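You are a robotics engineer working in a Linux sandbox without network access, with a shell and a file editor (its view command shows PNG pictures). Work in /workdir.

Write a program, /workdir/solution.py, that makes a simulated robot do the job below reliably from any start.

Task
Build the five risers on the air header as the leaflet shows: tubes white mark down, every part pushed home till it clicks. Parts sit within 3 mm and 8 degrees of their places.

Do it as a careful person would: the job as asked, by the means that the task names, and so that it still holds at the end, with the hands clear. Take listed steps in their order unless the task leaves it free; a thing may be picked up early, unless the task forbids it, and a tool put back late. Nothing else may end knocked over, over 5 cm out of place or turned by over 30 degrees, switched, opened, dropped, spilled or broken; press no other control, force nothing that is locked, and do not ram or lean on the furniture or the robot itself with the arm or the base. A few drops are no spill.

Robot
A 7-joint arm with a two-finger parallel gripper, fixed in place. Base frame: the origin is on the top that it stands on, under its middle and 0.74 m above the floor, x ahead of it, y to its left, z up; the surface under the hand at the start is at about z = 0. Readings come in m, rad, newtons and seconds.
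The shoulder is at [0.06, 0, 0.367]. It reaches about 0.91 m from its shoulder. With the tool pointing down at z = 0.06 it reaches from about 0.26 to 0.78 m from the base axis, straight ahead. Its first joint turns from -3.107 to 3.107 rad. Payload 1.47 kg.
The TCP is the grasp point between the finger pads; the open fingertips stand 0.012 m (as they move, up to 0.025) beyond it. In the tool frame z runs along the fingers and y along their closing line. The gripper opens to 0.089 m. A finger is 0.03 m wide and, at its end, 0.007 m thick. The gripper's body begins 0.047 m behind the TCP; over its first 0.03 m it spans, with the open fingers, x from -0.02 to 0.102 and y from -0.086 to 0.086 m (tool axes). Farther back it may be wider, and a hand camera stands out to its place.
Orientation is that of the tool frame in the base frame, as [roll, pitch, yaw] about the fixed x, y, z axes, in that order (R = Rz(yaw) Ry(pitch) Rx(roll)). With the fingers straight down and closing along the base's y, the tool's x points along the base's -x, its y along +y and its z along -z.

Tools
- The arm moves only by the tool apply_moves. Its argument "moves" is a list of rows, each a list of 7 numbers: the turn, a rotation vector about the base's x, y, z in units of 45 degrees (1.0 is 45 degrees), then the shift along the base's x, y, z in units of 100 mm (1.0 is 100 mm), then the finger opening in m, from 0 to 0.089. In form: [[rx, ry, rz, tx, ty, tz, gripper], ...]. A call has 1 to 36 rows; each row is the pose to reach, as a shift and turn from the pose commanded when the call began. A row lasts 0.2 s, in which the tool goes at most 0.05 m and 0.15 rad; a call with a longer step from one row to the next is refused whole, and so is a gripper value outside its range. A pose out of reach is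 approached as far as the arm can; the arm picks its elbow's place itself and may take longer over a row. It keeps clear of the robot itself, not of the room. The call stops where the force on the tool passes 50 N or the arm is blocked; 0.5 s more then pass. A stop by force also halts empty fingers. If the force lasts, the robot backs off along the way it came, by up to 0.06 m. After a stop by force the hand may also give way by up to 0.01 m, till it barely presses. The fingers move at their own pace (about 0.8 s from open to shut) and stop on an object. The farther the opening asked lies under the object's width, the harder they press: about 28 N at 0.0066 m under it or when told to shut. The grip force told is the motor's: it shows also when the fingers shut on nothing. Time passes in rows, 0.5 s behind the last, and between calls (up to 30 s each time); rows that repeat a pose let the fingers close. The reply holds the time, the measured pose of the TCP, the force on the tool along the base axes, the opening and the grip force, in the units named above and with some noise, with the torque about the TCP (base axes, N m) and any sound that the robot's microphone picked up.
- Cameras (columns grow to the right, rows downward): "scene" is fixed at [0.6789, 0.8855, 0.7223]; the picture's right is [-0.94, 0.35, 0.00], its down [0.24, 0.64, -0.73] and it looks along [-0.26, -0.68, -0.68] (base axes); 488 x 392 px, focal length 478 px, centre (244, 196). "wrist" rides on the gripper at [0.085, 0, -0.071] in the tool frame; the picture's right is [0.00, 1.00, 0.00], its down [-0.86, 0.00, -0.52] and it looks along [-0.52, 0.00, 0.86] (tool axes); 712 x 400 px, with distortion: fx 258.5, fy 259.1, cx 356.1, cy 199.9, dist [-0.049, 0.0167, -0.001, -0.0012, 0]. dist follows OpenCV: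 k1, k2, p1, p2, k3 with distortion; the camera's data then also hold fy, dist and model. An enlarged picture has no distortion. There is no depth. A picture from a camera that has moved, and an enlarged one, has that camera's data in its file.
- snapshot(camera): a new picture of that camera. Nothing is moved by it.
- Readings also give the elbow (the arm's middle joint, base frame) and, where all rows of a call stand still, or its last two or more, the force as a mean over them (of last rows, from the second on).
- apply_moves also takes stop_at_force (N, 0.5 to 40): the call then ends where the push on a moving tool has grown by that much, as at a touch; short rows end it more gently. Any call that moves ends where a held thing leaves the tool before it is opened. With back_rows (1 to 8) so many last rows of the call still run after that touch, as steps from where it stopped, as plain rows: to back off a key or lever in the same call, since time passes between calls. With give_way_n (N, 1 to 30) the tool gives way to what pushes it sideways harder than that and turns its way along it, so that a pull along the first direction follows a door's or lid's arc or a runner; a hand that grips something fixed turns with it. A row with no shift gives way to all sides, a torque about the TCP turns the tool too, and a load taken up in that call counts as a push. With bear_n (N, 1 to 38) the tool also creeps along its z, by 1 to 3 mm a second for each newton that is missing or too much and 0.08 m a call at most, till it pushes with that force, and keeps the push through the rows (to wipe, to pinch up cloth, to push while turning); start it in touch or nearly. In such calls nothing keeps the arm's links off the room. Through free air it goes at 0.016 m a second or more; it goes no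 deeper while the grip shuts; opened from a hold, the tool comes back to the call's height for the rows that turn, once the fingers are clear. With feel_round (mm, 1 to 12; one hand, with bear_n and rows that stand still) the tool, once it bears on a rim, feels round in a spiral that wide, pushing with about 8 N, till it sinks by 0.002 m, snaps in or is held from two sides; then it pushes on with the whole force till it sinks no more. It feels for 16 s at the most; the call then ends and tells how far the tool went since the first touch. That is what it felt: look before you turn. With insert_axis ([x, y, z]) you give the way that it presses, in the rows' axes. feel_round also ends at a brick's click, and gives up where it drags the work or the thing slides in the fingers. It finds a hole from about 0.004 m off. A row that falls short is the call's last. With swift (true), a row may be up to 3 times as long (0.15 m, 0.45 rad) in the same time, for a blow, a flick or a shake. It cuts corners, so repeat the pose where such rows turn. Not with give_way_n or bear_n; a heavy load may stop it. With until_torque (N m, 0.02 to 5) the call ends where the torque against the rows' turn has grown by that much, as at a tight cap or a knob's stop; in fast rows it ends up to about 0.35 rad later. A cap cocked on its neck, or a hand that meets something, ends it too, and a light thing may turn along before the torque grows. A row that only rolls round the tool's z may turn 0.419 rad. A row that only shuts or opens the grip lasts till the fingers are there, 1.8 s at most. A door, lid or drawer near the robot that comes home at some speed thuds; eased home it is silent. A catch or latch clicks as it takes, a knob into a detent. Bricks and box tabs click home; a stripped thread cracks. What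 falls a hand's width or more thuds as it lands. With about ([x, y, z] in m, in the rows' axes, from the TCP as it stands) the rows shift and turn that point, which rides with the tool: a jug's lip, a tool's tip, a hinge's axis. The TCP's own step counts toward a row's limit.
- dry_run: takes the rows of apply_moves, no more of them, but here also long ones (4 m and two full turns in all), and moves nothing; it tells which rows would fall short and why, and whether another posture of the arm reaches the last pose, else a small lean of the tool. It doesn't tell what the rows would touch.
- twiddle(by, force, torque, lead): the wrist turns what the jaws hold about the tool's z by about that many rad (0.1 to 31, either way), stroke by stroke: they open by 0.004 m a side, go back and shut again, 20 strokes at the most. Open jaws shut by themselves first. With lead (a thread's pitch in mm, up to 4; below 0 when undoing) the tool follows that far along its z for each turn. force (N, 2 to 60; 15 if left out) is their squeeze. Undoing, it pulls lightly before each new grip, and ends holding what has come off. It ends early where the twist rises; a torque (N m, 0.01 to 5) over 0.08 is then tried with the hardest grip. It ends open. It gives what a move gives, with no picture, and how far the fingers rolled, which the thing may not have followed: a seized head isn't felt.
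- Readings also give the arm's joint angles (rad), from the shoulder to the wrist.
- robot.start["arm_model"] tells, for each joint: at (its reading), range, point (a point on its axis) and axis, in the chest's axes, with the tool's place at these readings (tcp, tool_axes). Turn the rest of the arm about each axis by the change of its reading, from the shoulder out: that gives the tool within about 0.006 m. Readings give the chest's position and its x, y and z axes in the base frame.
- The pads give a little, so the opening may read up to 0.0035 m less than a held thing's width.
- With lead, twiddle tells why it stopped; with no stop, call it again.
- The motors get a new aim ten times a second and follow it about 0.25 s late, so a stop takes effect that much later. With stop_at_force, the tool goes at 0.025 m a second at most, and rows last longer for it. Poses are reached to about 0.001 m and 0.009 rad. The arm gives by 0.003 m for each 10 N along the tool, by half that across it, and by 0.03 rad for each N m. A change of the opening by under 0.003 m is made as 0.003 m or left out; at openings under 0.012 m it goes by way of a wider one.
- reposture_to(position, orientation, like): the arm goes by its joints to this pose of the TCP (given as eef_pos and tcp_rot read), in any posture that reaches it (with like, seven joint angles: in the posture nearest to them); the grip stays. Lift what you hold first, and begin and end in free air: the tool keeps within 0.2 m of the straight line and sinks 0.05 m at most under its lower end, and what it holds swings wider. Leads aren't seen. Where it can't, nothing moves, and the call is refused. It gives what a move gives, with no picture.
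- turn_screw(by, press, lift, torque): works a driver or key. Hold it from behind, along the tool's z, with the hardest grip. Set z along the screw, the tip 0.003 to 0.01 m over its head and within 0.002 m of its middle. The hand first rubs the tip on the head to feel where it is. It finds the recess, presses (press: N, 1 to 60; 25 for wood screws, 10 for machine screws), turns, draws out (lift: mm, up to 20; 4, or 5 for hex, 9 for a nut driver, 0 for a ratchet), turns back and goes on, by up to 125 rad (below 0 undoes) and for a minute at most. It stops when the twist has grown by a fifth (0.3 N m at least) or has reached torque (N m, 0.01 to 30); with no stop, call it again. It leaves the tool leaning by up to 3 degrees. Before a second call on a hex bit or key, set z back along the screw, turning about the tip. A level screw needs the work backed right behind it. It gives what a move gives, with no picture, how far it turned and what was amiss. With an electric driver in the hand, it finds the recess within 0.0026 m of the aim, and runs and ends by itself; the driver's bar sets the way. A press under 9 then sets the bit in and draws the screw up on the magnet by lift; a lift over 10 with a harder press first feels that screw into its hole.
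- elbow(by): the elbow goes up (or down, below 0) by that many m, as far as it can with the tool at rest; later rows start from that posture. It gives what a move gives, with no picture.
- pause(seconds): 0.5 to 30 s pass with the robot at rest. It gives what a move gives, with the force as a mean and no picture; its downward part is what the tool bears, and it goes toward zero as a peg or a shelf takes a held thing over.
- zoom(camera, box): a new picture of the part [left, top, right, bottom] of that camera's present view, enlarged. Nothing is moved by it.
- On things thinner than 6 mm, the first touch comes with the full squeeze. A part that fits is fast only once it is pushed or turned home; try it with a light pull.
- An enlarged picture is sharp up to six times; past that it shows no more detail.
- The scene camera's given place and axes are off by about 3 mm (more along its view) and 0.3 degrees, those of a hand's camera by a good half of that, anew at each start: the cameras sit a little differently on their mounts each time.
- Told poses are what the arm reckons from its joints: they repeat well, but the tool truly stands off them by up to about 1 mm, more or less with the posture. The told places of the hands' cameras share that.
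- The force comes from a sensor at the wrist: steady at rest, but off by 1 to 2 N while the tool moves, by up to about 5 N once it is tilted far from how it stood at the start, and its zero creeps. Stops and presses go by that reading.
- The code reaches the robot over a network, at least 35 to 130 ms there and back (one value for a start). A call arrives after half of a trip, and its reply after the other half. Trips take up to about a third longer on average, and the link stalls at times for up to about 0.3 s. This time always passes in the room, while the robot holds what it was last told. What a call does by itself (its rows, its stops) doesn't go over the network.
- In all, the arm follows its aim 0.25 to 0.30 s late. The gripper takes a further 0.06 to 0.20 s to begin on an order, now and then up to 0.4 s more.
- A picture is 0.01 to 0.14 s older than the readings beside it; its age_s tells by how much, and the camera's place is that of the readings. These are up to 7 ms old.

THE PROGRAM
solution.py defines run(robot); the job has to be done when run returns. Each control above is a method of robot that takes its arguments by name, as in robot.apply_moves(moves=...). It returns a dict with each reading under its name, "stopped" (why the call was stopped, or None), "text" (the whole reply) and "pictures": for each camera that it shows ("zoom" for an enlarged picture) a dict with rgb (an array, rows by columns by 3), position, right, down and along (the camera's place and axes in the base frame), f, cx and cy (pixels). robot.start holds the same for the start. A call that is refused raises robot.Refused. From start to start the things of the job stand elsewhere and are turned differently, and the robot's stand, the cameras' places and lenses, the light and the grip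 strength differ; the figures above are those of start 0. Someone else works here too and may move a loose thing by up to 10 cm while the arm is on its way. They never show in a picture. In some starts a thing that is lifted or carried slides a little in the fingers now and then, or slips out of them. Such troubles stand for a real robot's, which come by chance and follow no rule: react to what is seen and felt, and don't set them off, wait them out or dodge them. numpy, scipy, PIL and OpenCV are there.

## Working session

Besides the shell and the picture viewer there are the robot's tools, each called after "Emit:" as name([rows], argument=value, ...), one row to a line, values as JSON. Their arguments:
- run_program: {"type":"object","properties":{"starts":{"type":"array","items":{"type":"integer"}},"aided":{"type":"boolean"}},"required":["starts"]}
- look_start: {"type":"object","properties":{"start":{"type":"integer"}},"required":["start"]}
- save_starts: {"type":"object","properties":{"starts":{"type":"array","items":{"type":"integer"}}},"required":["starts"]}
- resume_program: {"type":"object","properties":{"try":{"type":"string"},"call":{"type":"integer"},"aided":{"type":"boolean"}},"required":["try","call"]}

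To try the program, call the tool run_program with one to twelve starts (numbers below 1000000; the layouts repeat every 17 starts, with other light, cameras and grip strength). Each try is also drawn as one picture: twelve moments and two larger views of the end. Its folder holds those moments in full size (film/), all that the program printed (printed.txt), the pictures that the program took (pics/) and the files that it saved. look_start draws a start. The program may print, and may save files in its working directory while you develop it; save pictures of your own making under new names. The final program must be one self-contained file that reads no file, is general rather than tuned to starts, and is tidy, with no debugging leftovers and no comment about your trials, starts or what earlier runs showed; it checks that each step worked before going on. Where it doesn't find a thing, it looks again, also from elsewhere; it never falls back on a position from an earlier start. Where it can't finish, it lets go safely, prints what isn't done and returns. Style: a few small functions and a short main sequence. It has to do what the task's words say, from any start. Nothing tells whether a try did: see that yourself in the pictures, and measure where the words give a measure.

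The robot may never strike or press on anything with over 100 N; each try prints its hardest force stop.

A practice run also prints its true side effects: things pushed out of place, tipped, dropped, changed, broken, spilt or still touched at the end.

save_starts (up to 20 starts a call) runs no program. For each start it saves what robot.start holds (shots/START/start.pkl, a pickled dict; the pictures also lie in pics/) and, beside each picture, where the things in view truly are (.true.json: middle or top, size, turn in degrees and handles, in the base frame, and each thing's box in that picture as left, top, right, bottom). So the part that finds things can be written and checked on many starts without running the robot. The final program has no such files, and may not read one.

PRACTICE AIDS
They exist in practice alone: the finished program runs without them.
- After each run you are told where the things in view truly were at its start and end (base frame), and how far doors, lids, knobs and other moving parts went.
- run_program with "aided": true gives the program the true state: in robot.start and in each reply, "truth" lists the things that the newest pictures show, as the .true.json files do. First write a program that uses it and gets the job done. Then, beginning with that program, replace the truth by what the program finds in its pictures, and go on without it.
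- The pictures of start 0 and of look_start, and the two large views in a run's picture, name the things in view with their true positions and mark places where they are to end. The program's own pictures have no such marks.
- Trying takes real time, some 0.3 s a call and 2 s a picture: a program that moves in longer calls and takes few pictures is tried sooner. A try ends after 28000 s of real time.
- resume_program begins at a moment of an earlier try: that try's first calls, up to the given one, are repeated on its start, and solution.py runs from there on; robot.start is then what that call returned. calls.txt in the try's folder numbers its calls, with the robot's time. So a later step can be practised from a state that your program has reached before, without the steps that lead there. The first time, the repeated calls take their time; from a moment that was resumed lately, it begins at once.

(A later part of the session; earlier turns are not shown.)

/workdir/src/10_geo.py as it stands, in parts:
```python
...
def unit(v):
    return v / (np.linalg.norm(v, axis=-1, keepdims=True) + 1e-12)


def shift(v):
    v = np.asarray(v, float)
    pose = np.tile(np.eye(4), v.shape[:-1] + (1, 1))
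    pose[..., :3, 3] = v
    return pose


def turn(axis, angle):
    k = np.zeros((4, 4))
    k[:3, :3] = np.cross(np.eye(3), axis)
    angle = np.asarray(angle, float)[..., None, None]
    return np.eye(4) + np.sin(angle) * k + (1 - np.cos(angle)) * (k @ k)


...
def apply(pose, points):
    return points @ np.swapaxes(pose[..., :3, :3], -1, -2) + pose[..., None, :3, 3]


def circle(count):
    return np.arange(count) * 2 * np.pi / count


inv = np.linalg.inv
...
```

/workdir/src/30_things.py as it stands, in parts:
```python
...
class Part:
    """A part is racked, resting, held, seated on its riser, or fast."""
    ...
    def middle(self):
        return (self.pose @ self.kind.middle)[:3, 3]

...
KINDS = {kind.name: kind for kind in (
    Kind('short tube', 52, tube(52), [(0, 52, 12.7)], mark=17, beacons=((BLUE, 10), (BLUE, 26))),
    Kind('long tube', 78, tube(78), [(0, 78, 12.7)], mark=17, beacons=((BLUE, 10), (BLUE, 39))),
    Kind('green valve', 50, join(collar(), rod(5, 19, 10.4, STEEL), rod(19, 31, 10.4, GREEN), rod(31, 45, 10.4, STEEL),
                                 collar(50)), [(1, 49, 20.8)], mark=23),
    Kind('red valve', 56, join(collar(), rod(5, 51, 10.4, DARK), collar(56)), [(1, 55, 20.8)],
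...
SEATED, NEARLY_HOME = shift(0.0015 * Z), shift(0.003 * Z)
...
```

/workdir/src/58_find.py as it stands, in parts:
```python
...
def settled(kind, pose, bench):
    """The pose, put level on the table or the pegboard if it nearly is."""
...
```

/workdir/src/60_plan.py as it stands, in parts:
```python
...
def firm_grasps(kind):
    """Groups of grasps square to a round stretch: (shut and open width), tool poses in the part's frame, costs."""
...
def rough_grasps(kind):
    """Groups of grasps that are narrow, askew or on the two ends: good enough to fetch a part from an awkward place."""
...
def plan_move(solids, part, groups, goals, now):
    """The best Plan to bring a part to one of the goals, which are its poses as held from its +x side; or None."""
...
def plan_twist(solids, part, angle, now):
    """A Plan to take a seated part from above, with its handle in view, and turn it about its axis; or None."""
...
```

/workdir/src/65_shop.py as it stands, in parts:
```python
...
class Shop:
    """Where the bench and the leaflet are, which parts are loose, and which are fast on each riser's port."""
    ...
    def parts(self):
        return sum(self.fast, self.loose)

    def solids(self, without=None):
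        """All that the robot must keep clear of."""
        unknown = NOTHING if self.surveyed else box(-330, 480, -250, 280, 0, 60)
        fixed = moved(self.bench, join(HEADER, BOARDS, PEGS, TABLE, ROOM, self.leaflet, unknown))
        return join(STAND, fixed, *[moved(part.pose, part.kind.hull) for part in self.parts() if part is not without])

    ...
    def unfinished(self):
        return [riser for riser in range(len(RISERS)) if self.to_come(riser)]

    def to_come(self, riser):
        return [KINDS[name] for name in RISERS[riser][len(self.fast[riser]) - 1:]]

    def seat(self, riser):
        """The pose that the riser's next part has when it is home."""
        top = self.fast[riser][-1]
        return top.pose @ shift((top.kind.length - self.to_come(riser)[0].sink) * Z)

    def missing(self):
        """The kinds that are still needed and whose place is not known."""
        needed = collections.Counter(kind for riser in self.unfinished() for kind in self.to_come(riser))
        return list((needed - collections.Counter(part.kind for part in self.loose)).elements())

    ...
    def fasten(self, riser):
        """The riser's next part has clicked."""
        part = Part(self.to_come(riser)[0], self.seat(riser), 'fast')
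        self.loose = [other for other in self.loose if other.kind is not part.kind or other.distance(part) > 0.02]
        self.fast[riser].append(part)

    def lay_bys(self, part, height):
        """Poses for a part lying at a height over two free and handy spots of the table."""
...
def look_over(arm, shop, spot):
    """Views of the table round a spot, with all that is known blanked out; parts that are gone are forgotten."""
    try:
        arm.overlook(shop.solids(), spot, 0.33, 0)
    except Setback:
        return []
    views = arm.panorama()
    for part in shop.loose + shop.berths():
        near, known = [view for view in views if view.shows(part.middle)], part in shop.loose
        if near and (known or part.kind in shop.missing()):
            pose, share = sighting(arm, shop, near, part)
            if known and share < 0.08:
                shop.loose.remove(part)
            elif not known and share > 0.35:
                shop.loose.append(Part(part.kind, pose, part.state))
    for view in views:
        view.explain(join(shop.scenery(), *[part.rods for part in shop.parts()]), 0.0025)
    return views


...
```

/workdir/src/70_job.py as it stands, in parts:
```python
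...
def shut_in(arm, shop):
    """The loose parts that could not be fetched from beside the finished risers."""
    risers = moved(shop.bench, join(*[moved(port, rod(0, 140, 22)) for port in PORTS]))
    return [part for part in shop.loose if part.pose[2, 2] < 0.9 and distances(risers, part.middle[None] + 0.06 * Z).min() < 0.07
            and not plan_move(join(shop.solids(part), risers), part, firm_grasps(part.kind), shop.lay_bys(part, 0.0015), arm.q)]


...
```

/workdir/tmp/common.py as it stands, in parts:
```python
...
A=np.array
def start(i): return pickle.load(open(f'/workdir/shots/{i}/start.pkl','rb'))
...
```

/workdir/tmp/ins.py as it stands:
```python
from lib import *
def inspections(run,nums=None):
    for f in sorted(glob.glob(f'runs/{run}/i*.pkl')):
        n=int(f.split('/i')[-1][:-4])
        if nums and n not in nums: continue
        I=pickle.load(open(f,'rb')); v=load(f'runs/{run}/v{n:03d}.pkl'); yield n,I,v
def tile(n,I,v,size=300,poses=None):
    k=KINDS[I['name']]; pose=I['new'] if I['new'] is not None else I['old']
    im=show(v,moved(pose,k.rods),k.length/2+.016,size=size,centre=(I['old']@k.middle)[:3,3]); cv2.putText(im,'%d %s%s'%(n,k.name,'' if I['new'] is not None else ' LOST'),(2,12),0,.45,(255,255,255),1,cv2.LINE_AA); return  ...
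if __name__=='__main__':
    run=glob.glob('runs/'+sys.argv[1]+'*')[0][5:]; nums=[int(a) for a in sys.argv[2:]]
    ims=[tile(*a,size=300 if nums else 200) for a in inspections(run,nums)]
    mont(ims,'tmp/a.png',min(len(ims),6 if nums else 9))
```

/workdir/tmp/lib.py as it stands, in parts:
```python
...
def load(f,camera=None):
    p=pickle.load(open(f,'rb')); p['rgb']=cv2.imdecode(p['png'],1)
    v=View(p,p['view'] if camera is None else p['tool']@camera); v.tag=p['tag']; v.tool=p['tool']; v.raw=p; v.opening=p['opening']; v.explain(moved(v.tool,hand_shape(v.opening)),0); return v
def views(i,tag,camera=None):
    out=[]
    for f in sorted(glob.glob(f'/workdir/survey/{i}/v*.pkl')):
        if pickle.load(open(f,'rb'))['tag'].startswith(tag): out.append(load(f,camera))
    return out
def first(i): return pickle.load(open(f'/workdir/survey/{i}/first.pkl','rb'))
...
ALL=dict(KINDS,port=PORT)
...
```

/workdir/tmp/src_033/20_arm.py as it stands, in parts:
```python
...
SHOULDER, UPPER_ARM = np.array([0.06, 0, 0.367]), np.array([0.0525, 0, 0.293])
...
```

```bash
cd /workdir && python - <<'E'
import re
p='src/65_shop.py'; s=open(p).read()
s=s.replace("""        if near and (known or part.kind in shop.missing()):
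""","""        aslant = unit(views[0].eye - part.middle)[2] < 0.94
        if near and (known or aslant and part.kind in shop.missing()):
""")
open(p,'w').write(s)
p='tmp/ins.py'; s=open(p).read()
s=s.replace("k=KINDS[I['name']]; pose=I['new'] if I['new'] is not None else I['old']","k=ALL[I['name']]; pose=I['new']").replace("'%d %s%s'%(n,k.name,'' if I['new'] is not None else ' LOST')","'%d %s %s %.2f'%(n,k.name[:7],I['state'][:4],I['share'])")
open(p,'w').write(s)
E
cat > tmp/t9.py <<'E'
from lib import *
cal=pickle.load(open('tmp/cal.pkl','rb')); PP=pickle.load(open('tmp/parts.pkl','rb'))
def shop_of(i):
    B,C=cal[i]; F=first(i); shop=Shop(B,B@inv(F['bench'])@F['leaflet']); shop.surveyed=True
    shop.loose+=[Part(KINDS[k],settled(KINDS[k],p,B)) for k,p in PP[i]]
    return shop
def desc(plan):
    g=plan.grasp; T=plan.part.pose@g
    return 'b%.0f sk%.0f t%.0f r%.0f %.1f'%(np.degrees(np.arccos(-g[2,2]))*(1 if g[2,0]<=1e-6 else -1),np.degrees(np.arcsin(np.clip(g[2,1],-1,1))),np.degrees(np.arccos(-T[2,2])),np.degrees(np.arcsin(T[2,1])),plan.cost)
class A_: pass
def aside(shop,part,q):
    for h in (0.0015,0.009,0.017):
        plan=plan_move(shop.solids(part),part,firm_grasps(part.kind)+rough_grasps(part.kind),shop.lay_bys(part,h),q)
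        if plan:
            d=desc(plan); part.pose=shift(-h*Z)@plan.place@inv(plan.grasp); return d+' h%.0f'%(h*1000)
def job(i):
    shop=shop_of(i); q=A(start(i)['joint angles']); out='%d:'%i; t=time.time(); arm=A_(); arm.q=q
    for p in shut_in(arm,shop): out+=' (shut %s %s)'%(p.kind.name,aside(shop,p,q))
    while shop.unfinished():
        r=min(shop.unfinished(),key=lambda r:shop.seat(r)[2,3]+shop.to_come(r)[0].length)
        kind=shop.to_come(r)[0]; seat=shop.seat(r); plan=None; goals=NEARLY_HOME@seat@turn(Z,circle(24))
        for part in sorted([p for p in shop.loose if p.kind is kind],key=Part(kind,seat).distance):
            plan=plan_move(shop.solids(part),part,firm_grasps(kind),goals,q)
            if plan: break
        if plan:
            if plan.cost>6: out+=' %s %s;'%(kind.name[:3],desc(plan))
        elif (d:=aside(shop,part,q)):
            out+=' [%s %s'%(kind.name[:3],d); p2=plan_move(shop.solids(part),part,firm_grasps(kind),goals,q)
            out+='->%s]'%('%.1f'%p2.cost if p2 else '**NONE**')
        else: out+=' **%s NONE r%.2f t%.0f b%s**'%(kind.name,np.linalg.norm((part.middle-SHOULDER)[:2]),np.degrees(np.arccos(part.pose[2,2])),(apply(inv(shop.bench),part.middle[None])[0]*1000).round())
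        part.pose=seat
        if len(kind.handle):
            for ang in (-3,-1.5,1.5):
                part.pose=seat@turn(Z,-ang)
                if not plan_twist(shop.solids(part),part,ang,q): out+=' notwist P%d %.1f'%(r+1,ang)
            part.pose=seat
        shop.fasten(r)
    return out+' %.0fs'%(time.time()-t)
if __name__=='__main__':
    from multiprocessing import Pool
    S=[int(a) for a in sys.argv[1:]] or range(17)
    with Pool(2) as pool:
        for r in pool.imap(job,S): print(r,flush=True)
E
cat mk.sh; ./mk.sh; export OMP_NUM_THREADS=1 OPENBLAS_NUM_THREADS=1; time python tmp/t6.py
```

```text
#!/bin/sh
cd /workdir && cat src/*.py dev/hook.py "$@" > solution.py && python -m pyflakes solution.py 2>/dev/null; python -c "import ast;ast.parse(open('/workdir/solution.py').read())" && wc -l solution.py
1705 solution.py
0: 11 found 12s |[] <coupl 73/249> mark -0.117 roll -6 roll 21 silen 0.75 e0 t95/90 z10; roll -10
1: 11 found 9s |[] mark -0.099 roll -6 roll 18 silen 0.83 e0 t81/90 z14; roll -12
2: 11 found 6s |[] mark -0.096 roll 19 roll -17 silen 0.78 e0 t95/90 z10; roll -9
3: 11 found 7s |[] mark -0.102 roll -5 roll -8 silen 0.79 e0 t95/90 z10; roll -8
4: 11 found 9s |[] mark -0.097 roll 18 roll 13 silen 0.71 e0 t95/90 z10; roll -3
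5: 11 found 6s |[] <coupl 16/65> mark -0.083 roll 17 roll 19 silen 0.76 e0 t95/90 z20; roll -14
6: 11 found 9s |[] <dust  8/12> mark -0.089 roll 19 roll -5 silen 0.84 e0 t104/90 z13; roll -12
7: 11 found 8s |[] mark -0.117 roll -6 roll -5 silen 0.79 e0 t95/90 z10; roll -10
8: 11 found 5s |[] <coupl 51/179> mark -0.102 roll -2 roll 16 silen 0.77 e0 t78/90 z16; roll -10
9: 11 found 9s |[] mark -0.118 roll -3 roll 20 silen 0.80 e0 t95/90 z10; roll -10
10: 11 found 10s |[] mark -0.096 roll 6 roll -7 silen 0.82 e0 t95/90 z10; roll -13
11: 11 found 7s |[] <coupl 64/224> coupl 0.42 e1 t90/90 z10; <coupl 29/125> mark -0.074 roll -4 roll 5 silen 0.64 e0 t100/90 z12; roll -20
12: 11 found 9s |[] dust  0.80 e4 tnan/0 z9; <dust  5/19> mark -0.111 roll -7 roll -6 silen 0.78 e0 t95/90 z10; roll -10
13: 11 found 13s |[] mark -0.082 roll -6 roll -9 silen 0.85 e0 t95/90 z5; roll -19
14: 11 found 10s |[] <coupl 41/167> coupl 0.66 e3 t100/94 z14; <dust  9/29> <green 104/457> mark -0.073 <red v 63/308> roll -14 <red v 77/279> roll 20 silen 0.71 e0 t95/90 z9; roll -11
15: 11 found 10s |[] dust  0.44 e1 t0/0 z10; mark -0.095 roll -5 roll -6 silen 0.75 e0 t95/90 z20; roll -10
16: 11 found 7s |[] mark -0.089 roll -7 roll 5 silen 0.73 e0 t95/90 z10; roll -9/workdir/tmp/t6.py:16: RuntimeWarning: invalid value encountered in arccos
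  tilt=np.degrees(np.arccos(p.pose[2,2]))
/workdir/tmp/t6.py:16: RuntimeWarning: invalid value encountered in arccos
  tilt=np.degrees(np.arccos(p.pose[2,2]))

real	1m21.011s
user	2m35.386s
sys	0m0.725s
```

```bash
cd /workdir && export OMP_NUM_THREADS=1 OPENBLAS_NUM_THREADS=1; time python tmp/t9.py
```

```text
0: red b45 sk0 t45 r0 6.3; red b105 sk-0 t15 r0 9.3; **silencer NONE r0.10 t95 b[416. -58.  10.]** 27s
1: (shut silencer b90 sk90 t9 r9 4.8 h2) [whi b-135 sk0 t45 r0 4.6 h2->4.4] [end b-135 sk0 t45 r0 4.2 h2->3.9] 35s
2: (shut green valve b-105 sk0 t15 r-0 3.3 h2) 27s
3: (shut dust plug b75 sk0 t15 r0 4.4 h2) whi b-90 sk0 t0 r-0 6.3; [red b79 sk-75 t45 r0 9.6 h2->4.7] 24s
4: [whi b-105 sk0 t15 r-0 3.8 h2->5.8] end b-90 sk0 t0 r-0 6.1; red b75 sk0 t15 r0 6.1; [red b90 sk-90 t45 r0 7.1 h2->4.3] 26s
5: gre b75 sk0 t15 r0 6.9; end b-90 sk0 t0 r-0 6.7; red b75 sk0 t15 r0 6.9; [gau b-135 sk0 t45 r0 8.4 h2->2.7] 27s
6: [end b-120 sk0 t30 r-0 4.9 h2->4.0] red b105 sk-0 t15 r0 7.6; sil b60 sk0 t46 r-15 6.5; [cou b120 sk-45 t45 r0 11.9 h2->4.5] [dus b-133 sk15 t45 r0 8.1 h2->5.8] 30s
7: (shut green valve b-105 sk0 t15 r-0 2.3 h2) [end b90 sk90 t0 r-0 3.9 h2->3.8] [red b86 sk75 t30 r4 7.2 h2->4.2] 30s
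8: [cou b90 sk-90 t30 r-0 5.5 h2->3.9] 22s
9: (shut silencer None) red b75 sk0 t15 r0 6.4; **silencer NONE r0.44 t95 b[66. 35. 10.]** [cou b90 sk-90 t30 r0 4.8 h2->3.5] 46s
10: (shut green valve b75 sk0 t15 r-0 2.8 h2) [whi b-120 sk0 t30 r-0 4.3 h2->4.6] [end b90 sk90 t45 r-0 7.9 h2->3.9] red b60 sk0 t30 r0 6.8; [red b-97 sk-75 t45 r4 8.2 h2->5.0] cou b45 sk0 t45 r0 6.4; 29s
11: (shut red valve b90 sk-90 t15 r0 4.8 h2) [cou b90 sk-90 t30 r0 4.7 h2->3.6] 26s
12: whi b60 sk0 t30 r0 6.4; [end b90 sk90 t60 r0 7.2 h2->4.0] cou b-105 sk0 t15 r-0 6.9; 25s
13: (shut coupler b90 sk90 t15 r-0 4.8 h2) [red b90 sk-90 t30 r0 4.9 h2->4.0] [red b-120 sk-45 t37 r9 10.2 h2->4.6] [dus b120 sk-0 t60 r0 7.2 h9->4.2] 39s
14: (shut coupler b-90 sk0 t0 r-0 2.6 h2) gre b-90 sk0 t0 r0 9.6; whi b-75 sk0 t15 r-0 9.3; red b-90 sk0 tnan r-0 7.6; 27s
15: [end b90 sk-90 t30 r0 5.5 h2->3.9] [sil b90 sk-90 t45 r5 5.5 h2->3.2] [cou b90 sk-90 t15 r0 4.5 h2->2.9] [cou b69 sk-45 t42 r-11 10.2 h2->3.3] 26s
16: whi b-90 sk0 t0 r-0 7.6; red b60 sk0 t30 r0 6.2; 19s/workdir/tmp/t9.py:9: RuntimeWarning: invalid value encountered in arccos
  return 'b%.0f sk%.0f t%.0f r%.0f %.1f'%(np.degrees(np.arccos(-g[2,2]))*(1 if g[2,0]<=1e-6 else -1),np.degrees(np.arcsin(np.clip(g[2,1],-1,1))),np.degrees(np.arccos(-T[2,2])),np.degrees(np.arcsin(T[2,1])),plan.cost)

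real	4m6.737s
user	6m38.479s
sys	1m24.622s
```

Emit:
run_program(starts=[16,4])

```text
start 16: the program ran to its end; ended at 1237 s after 802 calls; force stops 0; side effects: none; picture: runs/034_start16/film.png
truly, at the start (base frame, m): short blue tube middle [0.688, 0.46, 0.031], turned -135.0 degrees; green-banded check valve middle [0.499, 0.071, 0.01], turned -106.0 degrees; short blue tube middle [0.66, 0.432, 0.031], turned -135.0 degrees; push-in gauge middle [0.32, 0.01, 0.032], turned -167.0 degrees; long blue tube middle [0.752, 0.397, 0.044], turned -135.0 degrees; red-handled valve middle [0.187, 0.039, 0.01], turned 37.0 degrees; short blue tube middle [0.631, 0.404, 0.031], turned -135.0 degrees; push-in coupler middle [0.591, 0.18, 0.01], turned 73.0 degrees; yellow dust plug middle [0.361, 0.322, 0.01], turned 52.0 degrees; long blue tube middle [0.723, 0.368, 0.044], turned -135.0 degrees; black end cap middle [0.448, -0.045, 0.01], turned 120.0 degrees; long blue tube middle [0.695, 0.34, 0.044], turned -135.0 degrees; red-handled valve middle [0.274, -0.059, 0.021], turned -36.0 degrees; short blue tube middle [0.72, 0.429, 0.031], turned -135.0 degrees; push-in coupler middle [0.473, 0.018, 0.01], turned -68.0 degrees; yellow dust plug middle [0.391, 0.258, 0.01], turned -104.0 degrees
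truly, at the end (base frame, m): short blue tube middle [0.445, 0.177, 0.164], turned 57.0 degrees; green-banded check valve middle [0.594, 0.325, 0.097], turned 60.0 degrees; short blue tube middle [0.396, 0.127, 0.132], turned 49.0 degrees; push-in gauge middle [0.594, 0.325, 0.164], turned 32.0 degrees; long blue tube middle [0.445, 0.177, 0.075], turned -3.0 degrees; red-handled valve middle [0.441, 0.181, 0.126], turned -134.0 degrees; short blue tube middle [0.396, 0.127, 0.062], turned 58.0 degrees; push-in coupler middle [0.544, 0.276, 0.204], turned 75.0 degrees; yellow dust plug middle [0.445, 0.177, 0.236], turned 16.0 degrees; long blue tube middle [0.495, 0.226, 0.075], turned -136.0 degrees; black end cap middle [0.495, 0.226, 0.111], turned 57.0 degrees; long blue tube middle [0.544, 0.276, 0.075], turned -153.0 degrees; red-handled valve middle [0.54, 0.28, 0.126], turned -135.0 degrees; short blue tube middle [0.544, 0.276, 0.164], turned -140.0 degrees; push-in coupler middle [0.445, 0.177, 0.204], turned 1.0 degrees; yellow dust plug middle [0.544, 0.276, 0.236], turned -111.0 degrees

start 4: the program ran to its end; ended at 1359 s after 871 calls; force stops 0; side effects: none; picture: runs/034_start4/film.png
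truly, at the start (base frame, m): short blue tube middle [0.138, -0.289, 0.031], turned 0.0 degrees; green-banded check valve middle [0.561, -0.112, 0.01], turned -155.0 degrees; short blue tube middle [0.178, -0.289, 0.031], turned 0.0 degrees; push-in gauge middle [0.519, -0.207, 0.018], turned 21.0 degrees; long blue tube middle [0.138, -0.199, 0.044], turned 0.0 degrees; red-handled valve middle [0.322, -0.097, 0.012], turned 122.0 degrees; short blue tube middle [0.218, -0.289, 0.031], turned 0.0 degrees; push-in coupler middle [0.648, -0.133, 0.01], turned -79.0 degrees; yellow dust plug middle [0.776, -0.401, 0.01], turned 9.0 degrees; long blue tube middle [0.178, -0.199, 0.044], turned 0.0 degrees; black end cap middle [0.688, -0.238, 0.02], turned 93.0 degrees; long blue tube middle [0.218, -0.199, 0.044], turned 0.0 degrees; red-handled valve middle [0.848, -0.243, 0.012], turned -7.0 degrees; short blue tube middle [0.138, -0.244, 0.031], turned 0.0 degrees; push-in coupler middle [0.492, -0.158, 0.01], turned 148.0 degrees; yellow dust plug middle [0.477, -0.426, 0.01], turned 149.0 degrees
truly, at the end (base frame, m): green-banded check valve middle [0.3, -0.26, 0.097], turned 170.0 degrees; short blue tube middle [0.3, -0.26, 0.132], turned 45.0 degrees; push-in gauge middle [0.3, -0.26, 0.164], turned 80.0 degrees; long blue tube middle [0.37, -0.26, 0.075], turned 30.0 degrees; red-handled valve middle [0.51, -0.267, 0.126], turned 0.0 degrees; push-in coupler middle [0.37, -0.26, 0.204], turned 171.0 degrees; yellow dust plug middle [0.37, -0.26, 0.236], turned 129.0 degrees; long blue tube middle [0.44, -0.26, 0.075], turned 30.0 degrees; black end cap middle [0.44, -0.26, 0.111], turned 151.0 degrees; long blue tube middle [0.51, -0.26, 0.075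], turned -166.0 degrees; red-handled valve middle [0.37, -0.267, 0.126], turned 0.0 degrees; push-in coupler middle [0.51, -0.26, 0.204], turned 15.0 degrees; yellow dust plug middle [0.51, -0.26, 0.236], turned 151.0 degrees; short blue tube middle [0.58, -0.26, 0.132], turned -135.0 degrees; white flow valve middle [0.58, -0.266, 0.097], turned -2.0 degrees; bronze silencer middle [0.58, -0.26, 0.168], turned 15.0 degrees
setback: the part slipped out of the fingers
```

```bash
cd /workdir; for s in 16 4; do grep -v '^ *[0-9]* *[0-9]*     ' runs/034_start$s/log.txt | cut -c1-170; done | head -330
```

```text
  30  41 cal weight 539
  30  41 bench [495.1 226.6  -0.1]
  30  41 search 
  63  74   found red valve [182  35  10] t90; red valve [279 -62  20] t90; silencer [493 -14  10] t95; gauge [320  10  32] t0; green valve [499  71  10] t90; coupler [473
  63  74 == P1 short tube
  64  74   go for short tube at [662.5 372.5  30.9] b30 sk0 t30 r-0 cost 2.8 jaws [12.7 22.7]
  77  85   look v042 racked short tube [ 1.7 -0.5  0.1][-0. -0.  0.] share 0.70
  80  87   held, opening 0.0129
  85  91   look v043 held short tube [ 0.1  0.1 -0.1][-0.1  2.3  0.1] share 0.72
  86  92   look v044 fast port [ 0.1 -0.1 -0. ][ 0. -0.  0.] share 0.72
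  90  94   in direct [-0.3 -0.4 -0.1] F [-0.1, -1.2, -0.1]
  93  97   look v045 seated short tube [0.  0.4 0.3][ 0.1  0.1 -0. ] share 0.58
 109 109   pressed from z 113.8 peak 24 click
 110 110 == P5 short tube
 111 110   go for short tube at [630.7 404.3  30.9] b15 sk0 t15 r-0 cost 1.8 jaws [12.7 22.7]
 113 114   look v046 racked short tube [ 1.2 -0.4 -0. ][ 0.1 -0.1 -0. ] share 0.75
 116 116   held, opening 0.0129
 126 124   look v047 held short tube [-0.7 -0.1 -0.3][-0.1  2.1  0. ] share 0.76
 127 125   look v048 fast port [ 0.1 -0.  -0. ][-0.  0.  0.] share 0.71
 134 128   in FELT [ 0.7  0.2 -1.5] F [-0.7, 0.1, 1.6]
 138 131   look v049 seated short tube [-0.3 -0.8 -0.1][-0.3  0.2  0. ] share 0.69
 139 133   TRACE FAILED at [ 0.202 -0.042  0.162  2.641  0.009  0.541  0.098] goal [ 0.029 -0.045  0.337  2.64   0.029  0.544  0.081] 2 None
 150 140   pressed from z 113.7 peak 18 click
 151 141 == P2 long tube
 152 141   go for long tube at [694.3 340.6  43.9] b30 sk0 t30 r0 cost 2.2 jaws [12.7 22.7]
 158 148   look v050 racked long tube [1.5 0.2 0. ][0.1 0.1 0. ] share 0.68
 160 150   held, opening 0.0123
 170 157   look v051 held long tube [-0.7 -0.3  0.7][ 0.1  1.5 -0.1] share 0.64
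 170 158   look v052 fast port [ 0.1 -0.2 -0. ][ 0. -0. -0.] share 0.62
 174 160   in direct [0.1 0.2 0.2] F [0.3, -0.3, -0.3]
 177 163   look v053 seated long tube [ 0.3 -0.1 -0.1][0.1 0.  0. ] share 0.55
 191 173   pressed from z 139.9 peak 23 click
 192 174 == P3 long tube
 193 174   go for long tube at [722.6 368.9  43.9] b30 sk0 t30 r0 cost 2.2 jaws [12.7 22.7]
 196 178   look v054 racked long tube [1.7 0.3 0.1][ 0.1  0.1 -0. ] share 0.66
 199 181   held, opening 0.0129
 208 187   look v055 held long tube [-0.8 -0.  -0.6][-0.2  1.8  0.1] share 0.61
 208 188   look v056 fast port [ 0.  -0.3 -0. ][-0.  0.  0.] share 0.60
 212 190   in direct [0.2 0.2 0.5] F [0.3, -0.1, -0.4]
 216 193   look v057 seated long tube [ 0.4 -0.3 -0.8][ 0.1 -0.1 -0. ] share 0.55
 229 204   pressed from z 139.8 peak 20 click
 230 205 == P4 long tube
 230 205   go for long tube at [750.9 397.2  43.9] b30 sk0 t30 r0 cost 2.6 jaws [12.7 22.7]
 234 210   look v058 racked long tube [1.5 0.4 0. ][ 0.1 -0.   0. ] share 0.67
 238 213   held, opening 0.0129
 247 221   look v059 held long tube [-0.6 -0.5 -0.1][ 0.3  2.  -0.2] share 0.75
 248 222   look v060 fast port [ 0.2 -0.1 -0. ][-0. -0. -0.] share 0.68
 255 225   in FELT [ 1.1  0.1 -1.6] F [0.1, 1.1, 2.3]
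 258 228   look v061 seated long tube [-0.5  0.   0.1][-0.1  0.2  0. ] share 0.67
 270 238   pressed from z 139.8 peak 18 click
 271 239 == P1 green valve
 272 239   go for green valve at [498.8  70.7  10.3] b75 sk0 t15 r0 cost 3.7 jaws [20.8 30.8]
 276 245   look v062 resting green valve [ 0.7  0.3 -0.2][-0.1 -0.3 -0.3] share 0.61
 279 247   held, opening 0.0207
 291 254   look v063 held green valve [-0.1 -0.2 -0. ][ 0.1 -0.1 -0.2] share 0.52
 293 255   look v064 fast short tube [ 0.9 -1.2  0.2][-0.  0.  0.] share 0.61
 301 258   in FELT [-0.9  0.6 -1.8] F [-0.5, -2.4, 1.9]
 304 261   look v065 seated green valve [ 0.5 -0.4 -0. ][ 0.1  0.4 -0. ] share 0.57
 318 273   pressed from z 147.8 peak 18 click
 319 274 == P5 white valve
 319 274   go for white valve at [515.6 153.8  10.1] b-90 sk0 t0 r-0 cost 7.5 jaws [20.8 30.8]
 325 281   look v066 resting white valve [ 0.3 -0.1 -0.3][ 0.1 -0.2  0.2] share 0.61
 328 283   held, opening 0.0207
 343 294   look v067 held white valve [-0.  -0.2 -0.1][-5.1  0.1  0.2] share 0.53
 344 295   look v068 fast short tube [ 0.3 -0.8 -0. ][-0. -0. -0.] share 0.64
 347 297   in direct [0.  0.1 0.4] F [-0.1, -3.2, 1.4]
 351 300   look v069 seated white valve [ 0.3 -0.6 -0.5][-0.2 -0.1  4.1] share 0.51
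 351 300   twist 115
 351 300   go for white valve at [396.3 127.1  97.8] b0 sk0 t0 r0 cost 0.3 jaws [20.8 30.8]
 358 309   look v070 seated white valve [-0.4  0.3 -0.2][0.2 0.1 1.4] share 0.56
 361 311   held, opening 0.0207
 369 315   look v071 seated white valve [ 1.3 -1.1 -0.6][-0.3 -0.3  0.7] share 0.58
 369 315   twisted to -0.8
 385 326   pressed from z 147.6 peak 27 click
 386 327 == P3 end cap
 387 327   go for end cap at [447.8 -45.1  10.3] b75 sk0 t15 r0 cost 3.6 jaws [20.8 30.8]
 395 338   look v072 resting end cap [ 0.9  0.1 -0.1][ 0.1 -0.2  0.5] share 0.59
 398 340   held, opening 0.0207
 415 348   look v073 held end cap [-0.9 -0.2  1.4][ 0.   0.3 -0.2] share 0.44
 415 349   look v074 fast long tube [-0.1 -0.3  0.1][ 0.  0. -0.] share 0.57
 449 352   in FELT [ 2.   0.3 -1.4] F [0.3, -2.3, 8.0]
 453 355   look v075 seated end cap [-0.  -0.3 -0. ][ 0.  0. -0.] share 0.59
 468 367   pressed from z 149.9 peak 22 click
 469 368 == P2 red valve
 470 368   go for red valve at [278.7 -62.1  20.2] b60 sk0 t30 r0 cost 6.2 jaws [20.8 30.8]
 475 375   look v076 resting red valve [ 0.5 -1.  -0.1][-0.1 -0.1 -0.2] share 0.61
 478 377   held, opening 0.0204
 494 387   look v077 held red valve [-5.4  0.2  2.7][ 0.5 -4.3 -0.7] share 0.37
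 495 388   look v078 fast long tube [ 1.3 -0.9  0.1][ 0. -0. -0.] share 0.55
 513 394   look v079 held red valve [ 2.8 -0.1 -3.4][ 0.2 -5.  -0.2] share 0.26
 514 395   look v080 fast long tube [ 0.8 -1.2  0.1][-0.  0.  0.] share 0.52
 528 398   in FELT [ 3.8 -2.3 -0.8] F [-1.2, -1.7, 1.3]
 531 401   look v081 seated red valve [ 0.4 -0.6 -0.3][ 0.2  0.3 -3.4] share 0.60
 531 401   twist 71
 532 401   go for red valve at [545.1 275.5 127. ] b0 sk0 t0 r-0 cost -0.4 jaws [20.8 30.8]
 537 407   look v082 seated red valve [-0.4  0.4  0. ][-0.1 -0.4 -1.2] share 0.48
 539 409   held, opening 0.0207
 547 413   look v083 seated red valve [-0.2  0.3  0. ][ 0.2 -0.1 -0.5] share 0.51
 547 413   twisted to 0.3
 563 422   pressed from z 179.5 peak 25 click
 564 423 == P4 red valve
 564 423   go for red valve at [181.6  35.2  10.2] b45 sk0 t45 r0 cost 5.6 jaws [20.8 30.8]
 571 430   look v084 resting red valve [ 0.6 -0.2 -0. ][-0.1  0.2 -0.5] share 0.58
 575 432   held, opening 0.0207
 594 444   look v085 held red valve [ 0.2  0.2 -0.1][-0.2 -1.   0.3] share 0.47
 595 445   look v086 fast long tube [-1.1  0.3 -0. ][-0.  0.  0.] share 0.65
 601 447   in direct [ 0.1 -0.3 -0.5] F [0.2, 1.3, 0.1]
 604 450   look v087 seated red valve [ 0.1  0.2 -0.1][-0.   0.2  0.8] share 0.52
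 604 450   twist -115
 605 450   go for red valve at [445.7 177.4 127.2] b0 sk0 t0 r-0 cost 0.7 jaws [20.8 30.8]
 613 458   look v088 seated red valve [ 0.1 -0.2 -0.2][ 0.3 -0.3  0.5] share 0.65
 616 460   held, opening 0.0204
 624 464   look v089 seated red valve [-0.6 -0.1 -0.3][ 0.1 -0.3 -0.2] share 0.63
 624 464   twisted to -0.0
 640 474   pressed from z 179.6 peak 20 click
 640 475 == P1 short tube
 641 475   go for short tube at [690.8 400.7  30.9] b30 sk0 t30 r-0 cost 2.3 jaws [12.7 22.7]
 646 481   look v090 racked short tube [ 1.5 -0.6  0. ][ 0.1 -0.   0. ] share 0.72
 649 483   held, opening 0.0123
 655 488   look v091 held short tube [-0.6 -0.2  0.2][-0.1  2.4  0.1] share 0.75
 656 489   look v092 fast green valve [-0.1 -0.1  0. ][ 0.  0. -0.] share 0.53
 660 491   in direct [0.1 0.1 0.8] F [-0.1, -0.9, -0.6]
 664 494   look v093 seated short tube [ 0.4  0.3 -0.1][ 0.1 -0.1  0. ] share 0.81
 675 503   pressed from z 183.8 peak 19 click
 676 504 == P5 short tube
 677 504   go for short tube at [659.  432.6  30.9] b30 sk0 t30 r-0 cost 2.0 jaws [12.7 22.7]
 681 510   look v094 racked short tube [ 1.8 -0.   0.1][ 0.1 -0.   0. ] share 0.71
 683 512   held, opening 0.0129
 694 520   look v095 held short tube [-0.4  0.   0.1][-0.2  2.3  0.1] share 0.73
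 695 521   look v096 fast white valve [ 0.  -0.3 -0.1][-0. -0. -0.] share 0.63
 698 523   in direct [-0.1 -0.1  0.2] F [-0.5, 0.2, 0.8]
 702 526   look v097 seated short tube [-0.5  0.  -0.1][-0.1  0.   0. ] share 0.77
 717 537   pressed from z 183.7 peak 26 click
 717 538 == P1 gauge
 719 538   go for gauge at [320.   10.1  31.9] b30 sk0 t30 r-0 cost 1.4 jaws [42. 52.]
 724 543   look v098 resting gauge [ 0.5 -0.1 -0.2][-0.2 -0.1 -0. ] share 0.71
 727 545   held, opening 0.0417
 737 552   look v099 held gauge [-1.5 -0.3  2. ][-0.2  0.6  0.1] share 0.67
 737 553   look v100 fast short tube [ 0.2  0.  -0. ][ 0. -0.  0.] share 0.85
 741 555   in direct [ 0.8 -0.3  0.3] F [0.1, -0.7, -1.2]
 744 558   look v101 seated gauge [ 0.3 -0.4 -0.1][ 0.1  0.2 -0. ] share 0.68
 755 567   pressed from z 211.8 peak 18 click
 756 568 == P2 short tube
 757 568   go for short tube at [719.1 429.   30.9] b30 sk0 t30 r-0 cost 2.3 jaws [12.7 22.7]
 762 574   look v102 racked short tube [ 1.8 -0.   0.1][ 0.1 -0.   0. ] share 0.70
 764 576   held, opening 0.0129
 774 582   look v103 held short tube [-0.5 -0.3  0.1][ 0.1  2.5 -0.1] share 0.75
 774 583   look v104 fast red valve [ 0.3 -0.2  0. ][0. 0. 0.] share 0.55
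 778 585   in direct [-0.   0.1 -0.6] F [-0.2, -1.0, -0.3]
 781 588   look v105 seated short tube [ 0.6  0.  -0.1][ 0.1 -0.1  0. ] share 0.84
 792 597   pressed from z 215.8 peak 17 click
 793 598 == P4 short tube
 793 598   go for short tube at [687.3 460.8  30.9] b30 sk0 t30 r-0 cost 2.3 jaws [12.7 22.7]
 798 604   look v106 racked short tube [ 1.7 -0.1  0.1][ 0.1 -0.   0. ] share 0.73
 800 606   held, opening 0.0129
 809 613   look v107 held short tube [-0.2 -0.   0. ][-0.1  2.4  0.1] share 0.71
 810 614   look v108 fast red valve [-0.3  0.2 -0. ][-0.  0. -0.] share 0.52
 814 616   in direct [ 0.2 -0.5  0.7] F [-0.8, 0.1, 1.1]
 817 619   look v109 seated short tube [-0.3 -0.7  0.1][-0.2 -0.   0. ] share 0.76
 819 622   TRACE FAILED at [ 0.487 -0.073 -0.056  2.314 -0.005  0.897 -0.087] goal [ 0.665 -0.072 -0.231  2.311 -0.021  0.901 -0.076] 2 None
 828 628   pressed from z 215.7 peak 15 click
 829 629 == P5 silencer
 830 629   go for silencer at [493.3 -14.    9.8] b75 sk0 t20 r0 cost 3.7 jaws [20.8 30.8]
 831 631   TRACE FAILED at [ 0.463  0.079 -0.058  2.283  0.414  0.648 -0.445] goal [ 0.984  0.552 -0.816  2.446  1.757  0.287 -1.388] 3 None
 837 638   look v110 resting silencer [ 0.8  0.1 -0.1][0.  0.2 0. ] share 0.62
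 839 640   held, opening 0.0207
 853 647   look v111 held silencer [-1.2 -0.1  1.8][ 0.   2.  -0.1] share 0.44
 854 648   look v112 fast short tube [-0.5  1.5  0.5][-0. -0.  0.] share 0.62
 859 650   in direct [-0.3 -0.2 -0.6] F [0.6, 1.5, -0.1]
 862 653   look v113 seated silencer [-0.2  0.6 -0.3][ 0.  -0.1  0. ] share 0.54
 877 664   pressed from z 218.9 peak 19 click
 877 665 == P2 coupler
 878 665   go for coupler at [591.3 179.4  10.3] b75 sk0 t15 r0 cost 3.9 jaws [19.4 29.4]
 886 675   look v114 resting coupler [ 0.3  0.4 -0.4][ 0.2  0.8 -0.3] share 0.42
 888 677   held, opening 0.0196
 900 684   look v115 held coupler [-0.3 -0.1  0.8][ 0.1 -0.4 -0.3] share 0.45
 901 685   look v116 fast short tube [ 0.2 -0.5  0. ][-0.  0. -0.] share 0.60
 906 687   in direct [0.  0.1 0. ] F [-0.1, -2.7, -0.4]
 909 690   look v117 seated coupler [ 0.3 -0.4 -0.1][0.2 0.2 0. ] share 0.41
 924 701   pressed from z 259.5 peak 25 click
 924 702 == P4 coupler
 925 702   go for coupler at [472.9  18.6  10.3] b60 sk0 t30 r0 cost 4.0 jaws [20.8 30.8]
 931 710   look v118 resting coupler [ 0.6  0.  -0.4][ 0.2 -0.6 -0.2] share 0.44
 933 712   held, opening 0.0213
 947 722   look v119 held coupler [-1.  -0.1  0.6][ 0.1  0.2 -0.2] share 0.39
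 948 723   look v120 fast short tube [-0.5 -2.1  0.2][ 0. -0. -0.] share 0.71
 952 725   in direct [-0.4  0.6 -0.1] F [-0.4, -1.8, 0.9]
 955 728   look v121 seated coupler [-0.5 -1.1 -0.6][ 0.2 -0.  -0. ] share 0.45
 968 739   pressed from z 259.7 peak 22 click
 968 740 == P2 dust plug
 969 740   go for dust plug at [390.8 258.2   9.4] b0 sk0 t0 r-0 cost 2.3 jaws [17.4 27.4]
 973 746   look v122 resting dust plug [ 0.1 -0.   0. ][-0.  0. -0.] share 0.70
 975 748   held, opening 0.0179
 981 753   look v123 held dust plug [-0.4 -0.1  0.4][ 0.  -1.9  0. ] share 0.58
 982 754   look v124 fast coupler [-0.2  0.1  0. ][-0.  0.  0.] share 0.39
 985 756   in direct [-0.6 -0.2  0.6] F [-0.4, 0.1, -0.1]
 987 759   look v125 seated dust plug [-0.4  0.4  0.8][ 0. -0. -0.] share 0.70
1001 768   pressed from z 270.7 peak 26 click
1002 769 == P4 dust plug
1002 769   go for dust plug at [361.2 322.9   9.4] b15 sk0 t15 r-0 cost 2.0 jaws [17.4 27.4]
1008 775   look v126 resting dust plug [0.7 0.4 0. ][-0.  0. -0.] share 0.64
1010 777   held, opening 0.0176
1018 782   look v127 held dust plug [-0.  -0.2 -0.4][  0.1 -11.6  -0. ] share 0.47
1019 783   look v128 fast coupler [-0.1 -0.3  0. ][-0.  0. -0.] share 0.44
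1023 785   in direct [ 0.4 -0.1  0.8] F [-0.9, 0.0, 2.9]
1026 788   look v129 seated dust plug [0.4 0.6 0.2][-0.  0. -0.] share 0.67
1042 798   pressed from z 270.8 peak 29 click
1043 799 END [0, 0, 0, 0, 0] sim 1232
  32  44 cal weight 609
  32  44 bench [ 439.7 -260.    -0. ]
  32  44 search 
  64  77   found white valve [ 745 -131   10] t90; gauge [ 519 -206   18] t67; silencer [ 666 -388   10] t95; green valve [ 560 -112   10] t90; coupler [ 647 -134   10] t
  65  77 == P5 short tube
  66  77   go for short tube at [ 218.1 -245.8   31. ] b30 sk0 t30 r0 cost 1.7 jaws [12.7 22.7]
  75  82   look v042 racked short tube [-0.3  2.4  0.1][ 0.1 -0.  -0. ] share 0.66
  78  85   held, opening 0.0128
  82  87   TRACE FAILED at [-0.435  0.023 -0.145  2.187 -0.216  0.831 -0.585] goal [-0.724  0.479  0.213  2.103 -1.334  0.214 -1.645] 3 None
  87  91   look v043 held short tube [-0.5 -0.3  0.4][ 0.2  2.7 -0.1] share 0.72
  87  92   look v044 fast port [-0.5 -0.3 -0. ][ 0.  0. -0.] share 0.72
  92  94   in direct [ 0.1 -0.4  2.9] F [1.2, -1.6, 0.0]
  95  97   look v045 seated short tube [ 0.1 -0.9  0.1][-0.1 -0.1  0. ] share 0.64
 110 108   pressed from z 113.4 peak 24 click
 111 109 == P1 short tube
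 112 109   go for short tube at [ 218.3 -290.8   31. ] b30 sk0 t30 r0 cost 1.1 jaws [12.7 22.7]
 118 116   look v046 racked short tube [-0.8  2.3  0.2][-0.  0. -0.] share 0.76
 121 119   held, opening 0.0123
 126 123   look v047 held short tube [-0.3 -0.1 -0.3][ 0.2  2.  -0.1] share 0.62
 127 124   look v048 fast port [ 0.4  0.8 -0. ][ 0. -0.  0.] share 0.71
 132 126   in direct [ 0.2  0.  -0.1] F [-0.3, -0.1, -0.8]
 136 129   look v049 seated short tube [0.2 0.9 0.5][-0.  -0.1 -0. ] share 0.58
 152 140   pressed from z 113.6 peak 23 click
 153 141 == P4 long tube
 154 141   go for long tube at [ 218.  -200.8   44. ] b30 sk0 t30 r0 cost 1.5 jaws [12.7 22.7]
 157 145   look v050 racked long tube [-0.4  2.2  0.1][ 0.1  0.  -0. ] share 0.70
 160 148   held, opening 0.0128
 171 155   look v051 held long tube [-0.4 -0.   0.1][ 0.   1.9 -0. ] share 0.75
 171 156   look v052 fast port [-0.5 -0.2 -0. ][ 0.  0. -0.] share 0.67
 176 158   in direct [-0.  -0.1 -0.2] F [1.1, -1.5, -0.2]
 179 161   look v053 seated long tube [ 0.2 -0.4 -0.5][-0.3 -0.1 -0. ] share 0.67
 195 172   pressed from z 139.3 peak 23 click
 196 173 == P3 long tube
 197 173   go for long tube at [ 178. -201.   44.] b30 sk0 t30 r0 cost 1.9 jaws [12.7 22.7]
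 202 180   look v054 racked long tube [-0.5  2.3  0.1][0.1 0.  0. ] share 0.64
 205 183   held, opening 0.0123
 214 189   look v055 held long tube [-0.4 -0.1  0. ][ 0.1  1.9 -0.1] share 0.71
 214 190   look v056 fast port [ 0.4  0.2 -0. ][-0.  0.  0.] share 0.64
 219 192   in direct [-0.2 -0.1 -0.2] F [0.4, -0.4, -1.1]
 222 195   look v057 seated long tube [-0.5  0.1 -0.4][ 0.1  0.2 -0. ] share 0.63
 236 205   pressed from z 139.6 peak 21 click
 237 206 == P2 long tube
 238 206   go for long tube at [ 138.  -201.1   44. ] b30 sk0 t30 r0 cost 1.4 jaws [12.7 22.7]
 242 210   look v058 racked long tube [-0.2  2.6  0.1][0.1 0.  0. ] share 0.66
 245 213   held, opening 0.0128
 252 218   look v059 held long tube [-0.6 -0.3  0.2][ 0.4  1.8 -0.2] share 0.79
 252 219   look v060 fast port [ 0.2  0.4 -0. ][ 0.  0. -0.] share 0.67
 257 221   in direct [-0.   0.1 -0.1] F [-0.1, -0.4, -1.1]
 260 224   look v061 seated long tube [-0.3  0.7 -0.3][ 0.2  0.2 -0. ] share 0.65
 275 236   pressed from z 139.5 peak 21 click
 275 237 == P5 white valve
 276 237   move aside ['white valve']
 277 237   go for white valve at [ 745.5 -131.2   10.3] b-105 sk0 t15 r-0 cost 3.3 jaws [20.8 30.8]
 282 242   look v062 resting white valve [ 1.1 -0.3 -0.3][24.9  2.3  1. ] share 0.61
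 285 244   held, opening 0.0209
 305 253   look v063 resting white valve [-0.4  0.7 -1. ][ 0.1 -1.  -0.1] share 0.55
 305 253 == P5 white valve
 305 253   go for white valve at [ 339.6 -409.8   10.9] b75 sk0 t14 r0 cost 4.7 jaws [20.8 30.8]
 313 263   look v064 resting white valve [ 0.4 -0.6 -0.6][-0.1  0.8  0. ] share 0.59
 316 265   held, opening 0.0205
 330 274   look v065 held white valve [-0.2 -0.6 -0.1][ 0.1  0.4 -0.5] share 0.38
 331 275   look v066 fast short tube [-1.  -0.1 -0.1][-0. -0.  0.] share 0.76
 336 277   in direct [-0.3 -0.1  0.1] F [1.0, -2.3, -1.5]
 340 280   look v067 seated white valve [-0.1 -1.5 -0.5][-0.   0.2 -0.5] share 0.46
 340 280   twist -126
 340 280   go for white valve at [ 579.6 -261.1   97.9] b0 sk0 t0 r-0 cost -0.1 jaws [20.8 30.8]
 345 287   look v068 seated white valve [-0.8  0.3 -0.9][ -0.6   0.3 -10.9] share 0.50
 348 289   held, opening 0.0205
 356 293   look v069 seated white valve [ 0.4  0.6 -0.2][ 0.3 -0.7 -0.8] share 0.62
 356 293   twisted to 0.7
 370 302   pressed from z 147.6 peak 24 click
 371 303 == P1 green valve
 371 303   go for green valve at [ 559.9 -112.3   10.4] b75 sk0 t15 r0 cost 3.6 jaws [20.8 30.8]
 375 308   look v070 resting green valve [ 0.9  0.  -0.2][-0.3 -0.2  0.1] share 0.60
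 378 310   held, opening 0.0209
 394 318   look v071 held green valve [ 0.3 -0.   0. ][ 0.  -2.  -0.2] share 0.49
 394 319   look v072 fast short tube [ 0.1  0.  -0.1][-0. -0. -0.] share 0.60
 399 321   in direct [ 0.1  0.5 -0.4] F [-1.9, 1.7, -1.1]
 402 324   look v073 seated green valve [ 0.3  0.4 -0.3][-0.1 -0.1  0. ] share 0.61
 421 337   pressed from z 147.4 peak 28 click
 422 338 == P3 end cap
 422 338   go for end cap at [ 687.9 -237.1   20.4] b-90 sk0 t0 r-0 cost 6.0 jaws [20.8 30.8]
 429 345   look v074 resting end cap [ 0.1 -0.4 -0.2][-0.   0.1  0.9] share 0.69
 432 347   held, opening 0.0211
 447 356   look v075 held end cap [-0.7 -0.2  0.9][0.  0.5 0. ] share 0.60
 447 357   look v076 fast long tube [ 0.3  0.2 -0. ][ 0. -0. -0.] share 0.66
 452 359   in direct [ 0.1  0.2 -0.1] F [-2.4, 1.4, -0.9]
 455 362   look v077 seated end cap [ 0.2  0.2 -0.2][-0. -0.  0.] share 0.59
 473 376   pressed from z 149.5 peak 25 click
 474 377 == P4 red valve
 475 377   go for red valve at [317.5 -91.8  10.3] b75 sk0 t15 r0 cost 6.1 jaws [20.8 30.8]
 482 386   look v078 resting red valve [ 0.7  0.9 -0.4][-0.2 -0.3  0. ] share 0.63
 485 388   held, opening 0.0209
 498 395   look v079 held red valve [-0.4  0.   0.5][-0.2 -1.2  0.5] share 0.56
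 499 396   look v080 fast long tube [-0.9 -0.2 -0. ][ 0. -0.  0.] share 0.59
 505 398   in direct [0.4 0.1 0.9] F [0.7, -2.5, -1.0]
 508 401   look v081 seated red valve [-0.2 -1.3 -0.6][-0.1  0.5 -2.3] share 0.61
 508 401   twist -136
 509 401   go for red valve at [ 509.5 -261.1  126.9] b0 sk0 t0 r-0 cost -0.3 jaws [20.8 30.8]
 515 409   look v082 seated red valve [ 0.   0.7 -0. ][ 0.  -0.2  0.3] share 0.57
 518 411   held, opening 0.0209
 526 415   look v083 seated red valve [-0.  -0.2  0.2][-0.2  0.  -0.4] share 0.47
 526 415   twisted to 0.3
 542 424   pressed from z 179.3 peak 24 click
 543 425 == P2 red valve
 543 425   move aside ['red valve']
 544 425   go for red valve at [ 854.3 -242.4   10.4] b90 sk-90 t45 r-0 cost 6.8 jaws [56. 67.]
 550 432   look v084 resting red valve [-0.1 -0.8 -0.7][-0.1 -0.3  0.6] share 0.63
 554 434   held, opening 0.0561
 587 443   look v085 resting red valve [ 1.2 -0.6 -1.1][2.4 4.5 0.2] share 0.57
 587 443 == P2 red valve
 587 443   go for red valve at [ 361.7 -410.7   10.7] b75 sk0 t15 r0 cost 4.5 jaws [20.8 30.8]
 594 451   look v086 resting red valve [ 0.5 -0.2 -0.5][-0.5 -0.4 -0. ] share 0.59
 597 453   held, opening 0.0209
 614 462   look v087 held red valve [ 0.  -0.5  0.1][ 0.1  0.5 -0.4] share 0.50
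 615 463   look v088 fast long tube [ 0.5  1.  -0.1][-0.  0.  0.] share 0.73
 620 465   in direct [-0.   0.  -0.3] F [-0.5, -3.0, -3.0]
 623 468   look v089 seated red valve [-0.3  0.7 -0.2][0.1 0.2 0. ] share 0.61
 623 468   twist -84
 624 468   go for red valve at [ 369.4 -259.6  127.2] b0 sk0 t0 r-0 cost -0.3 jaws [20.8 30.8]
 628 473   look v090 seated red valve [ 0.3  0.2 -0.3][-0.  -0.   0.5] share 0.46
 631 475   held, opening 0.0209
```

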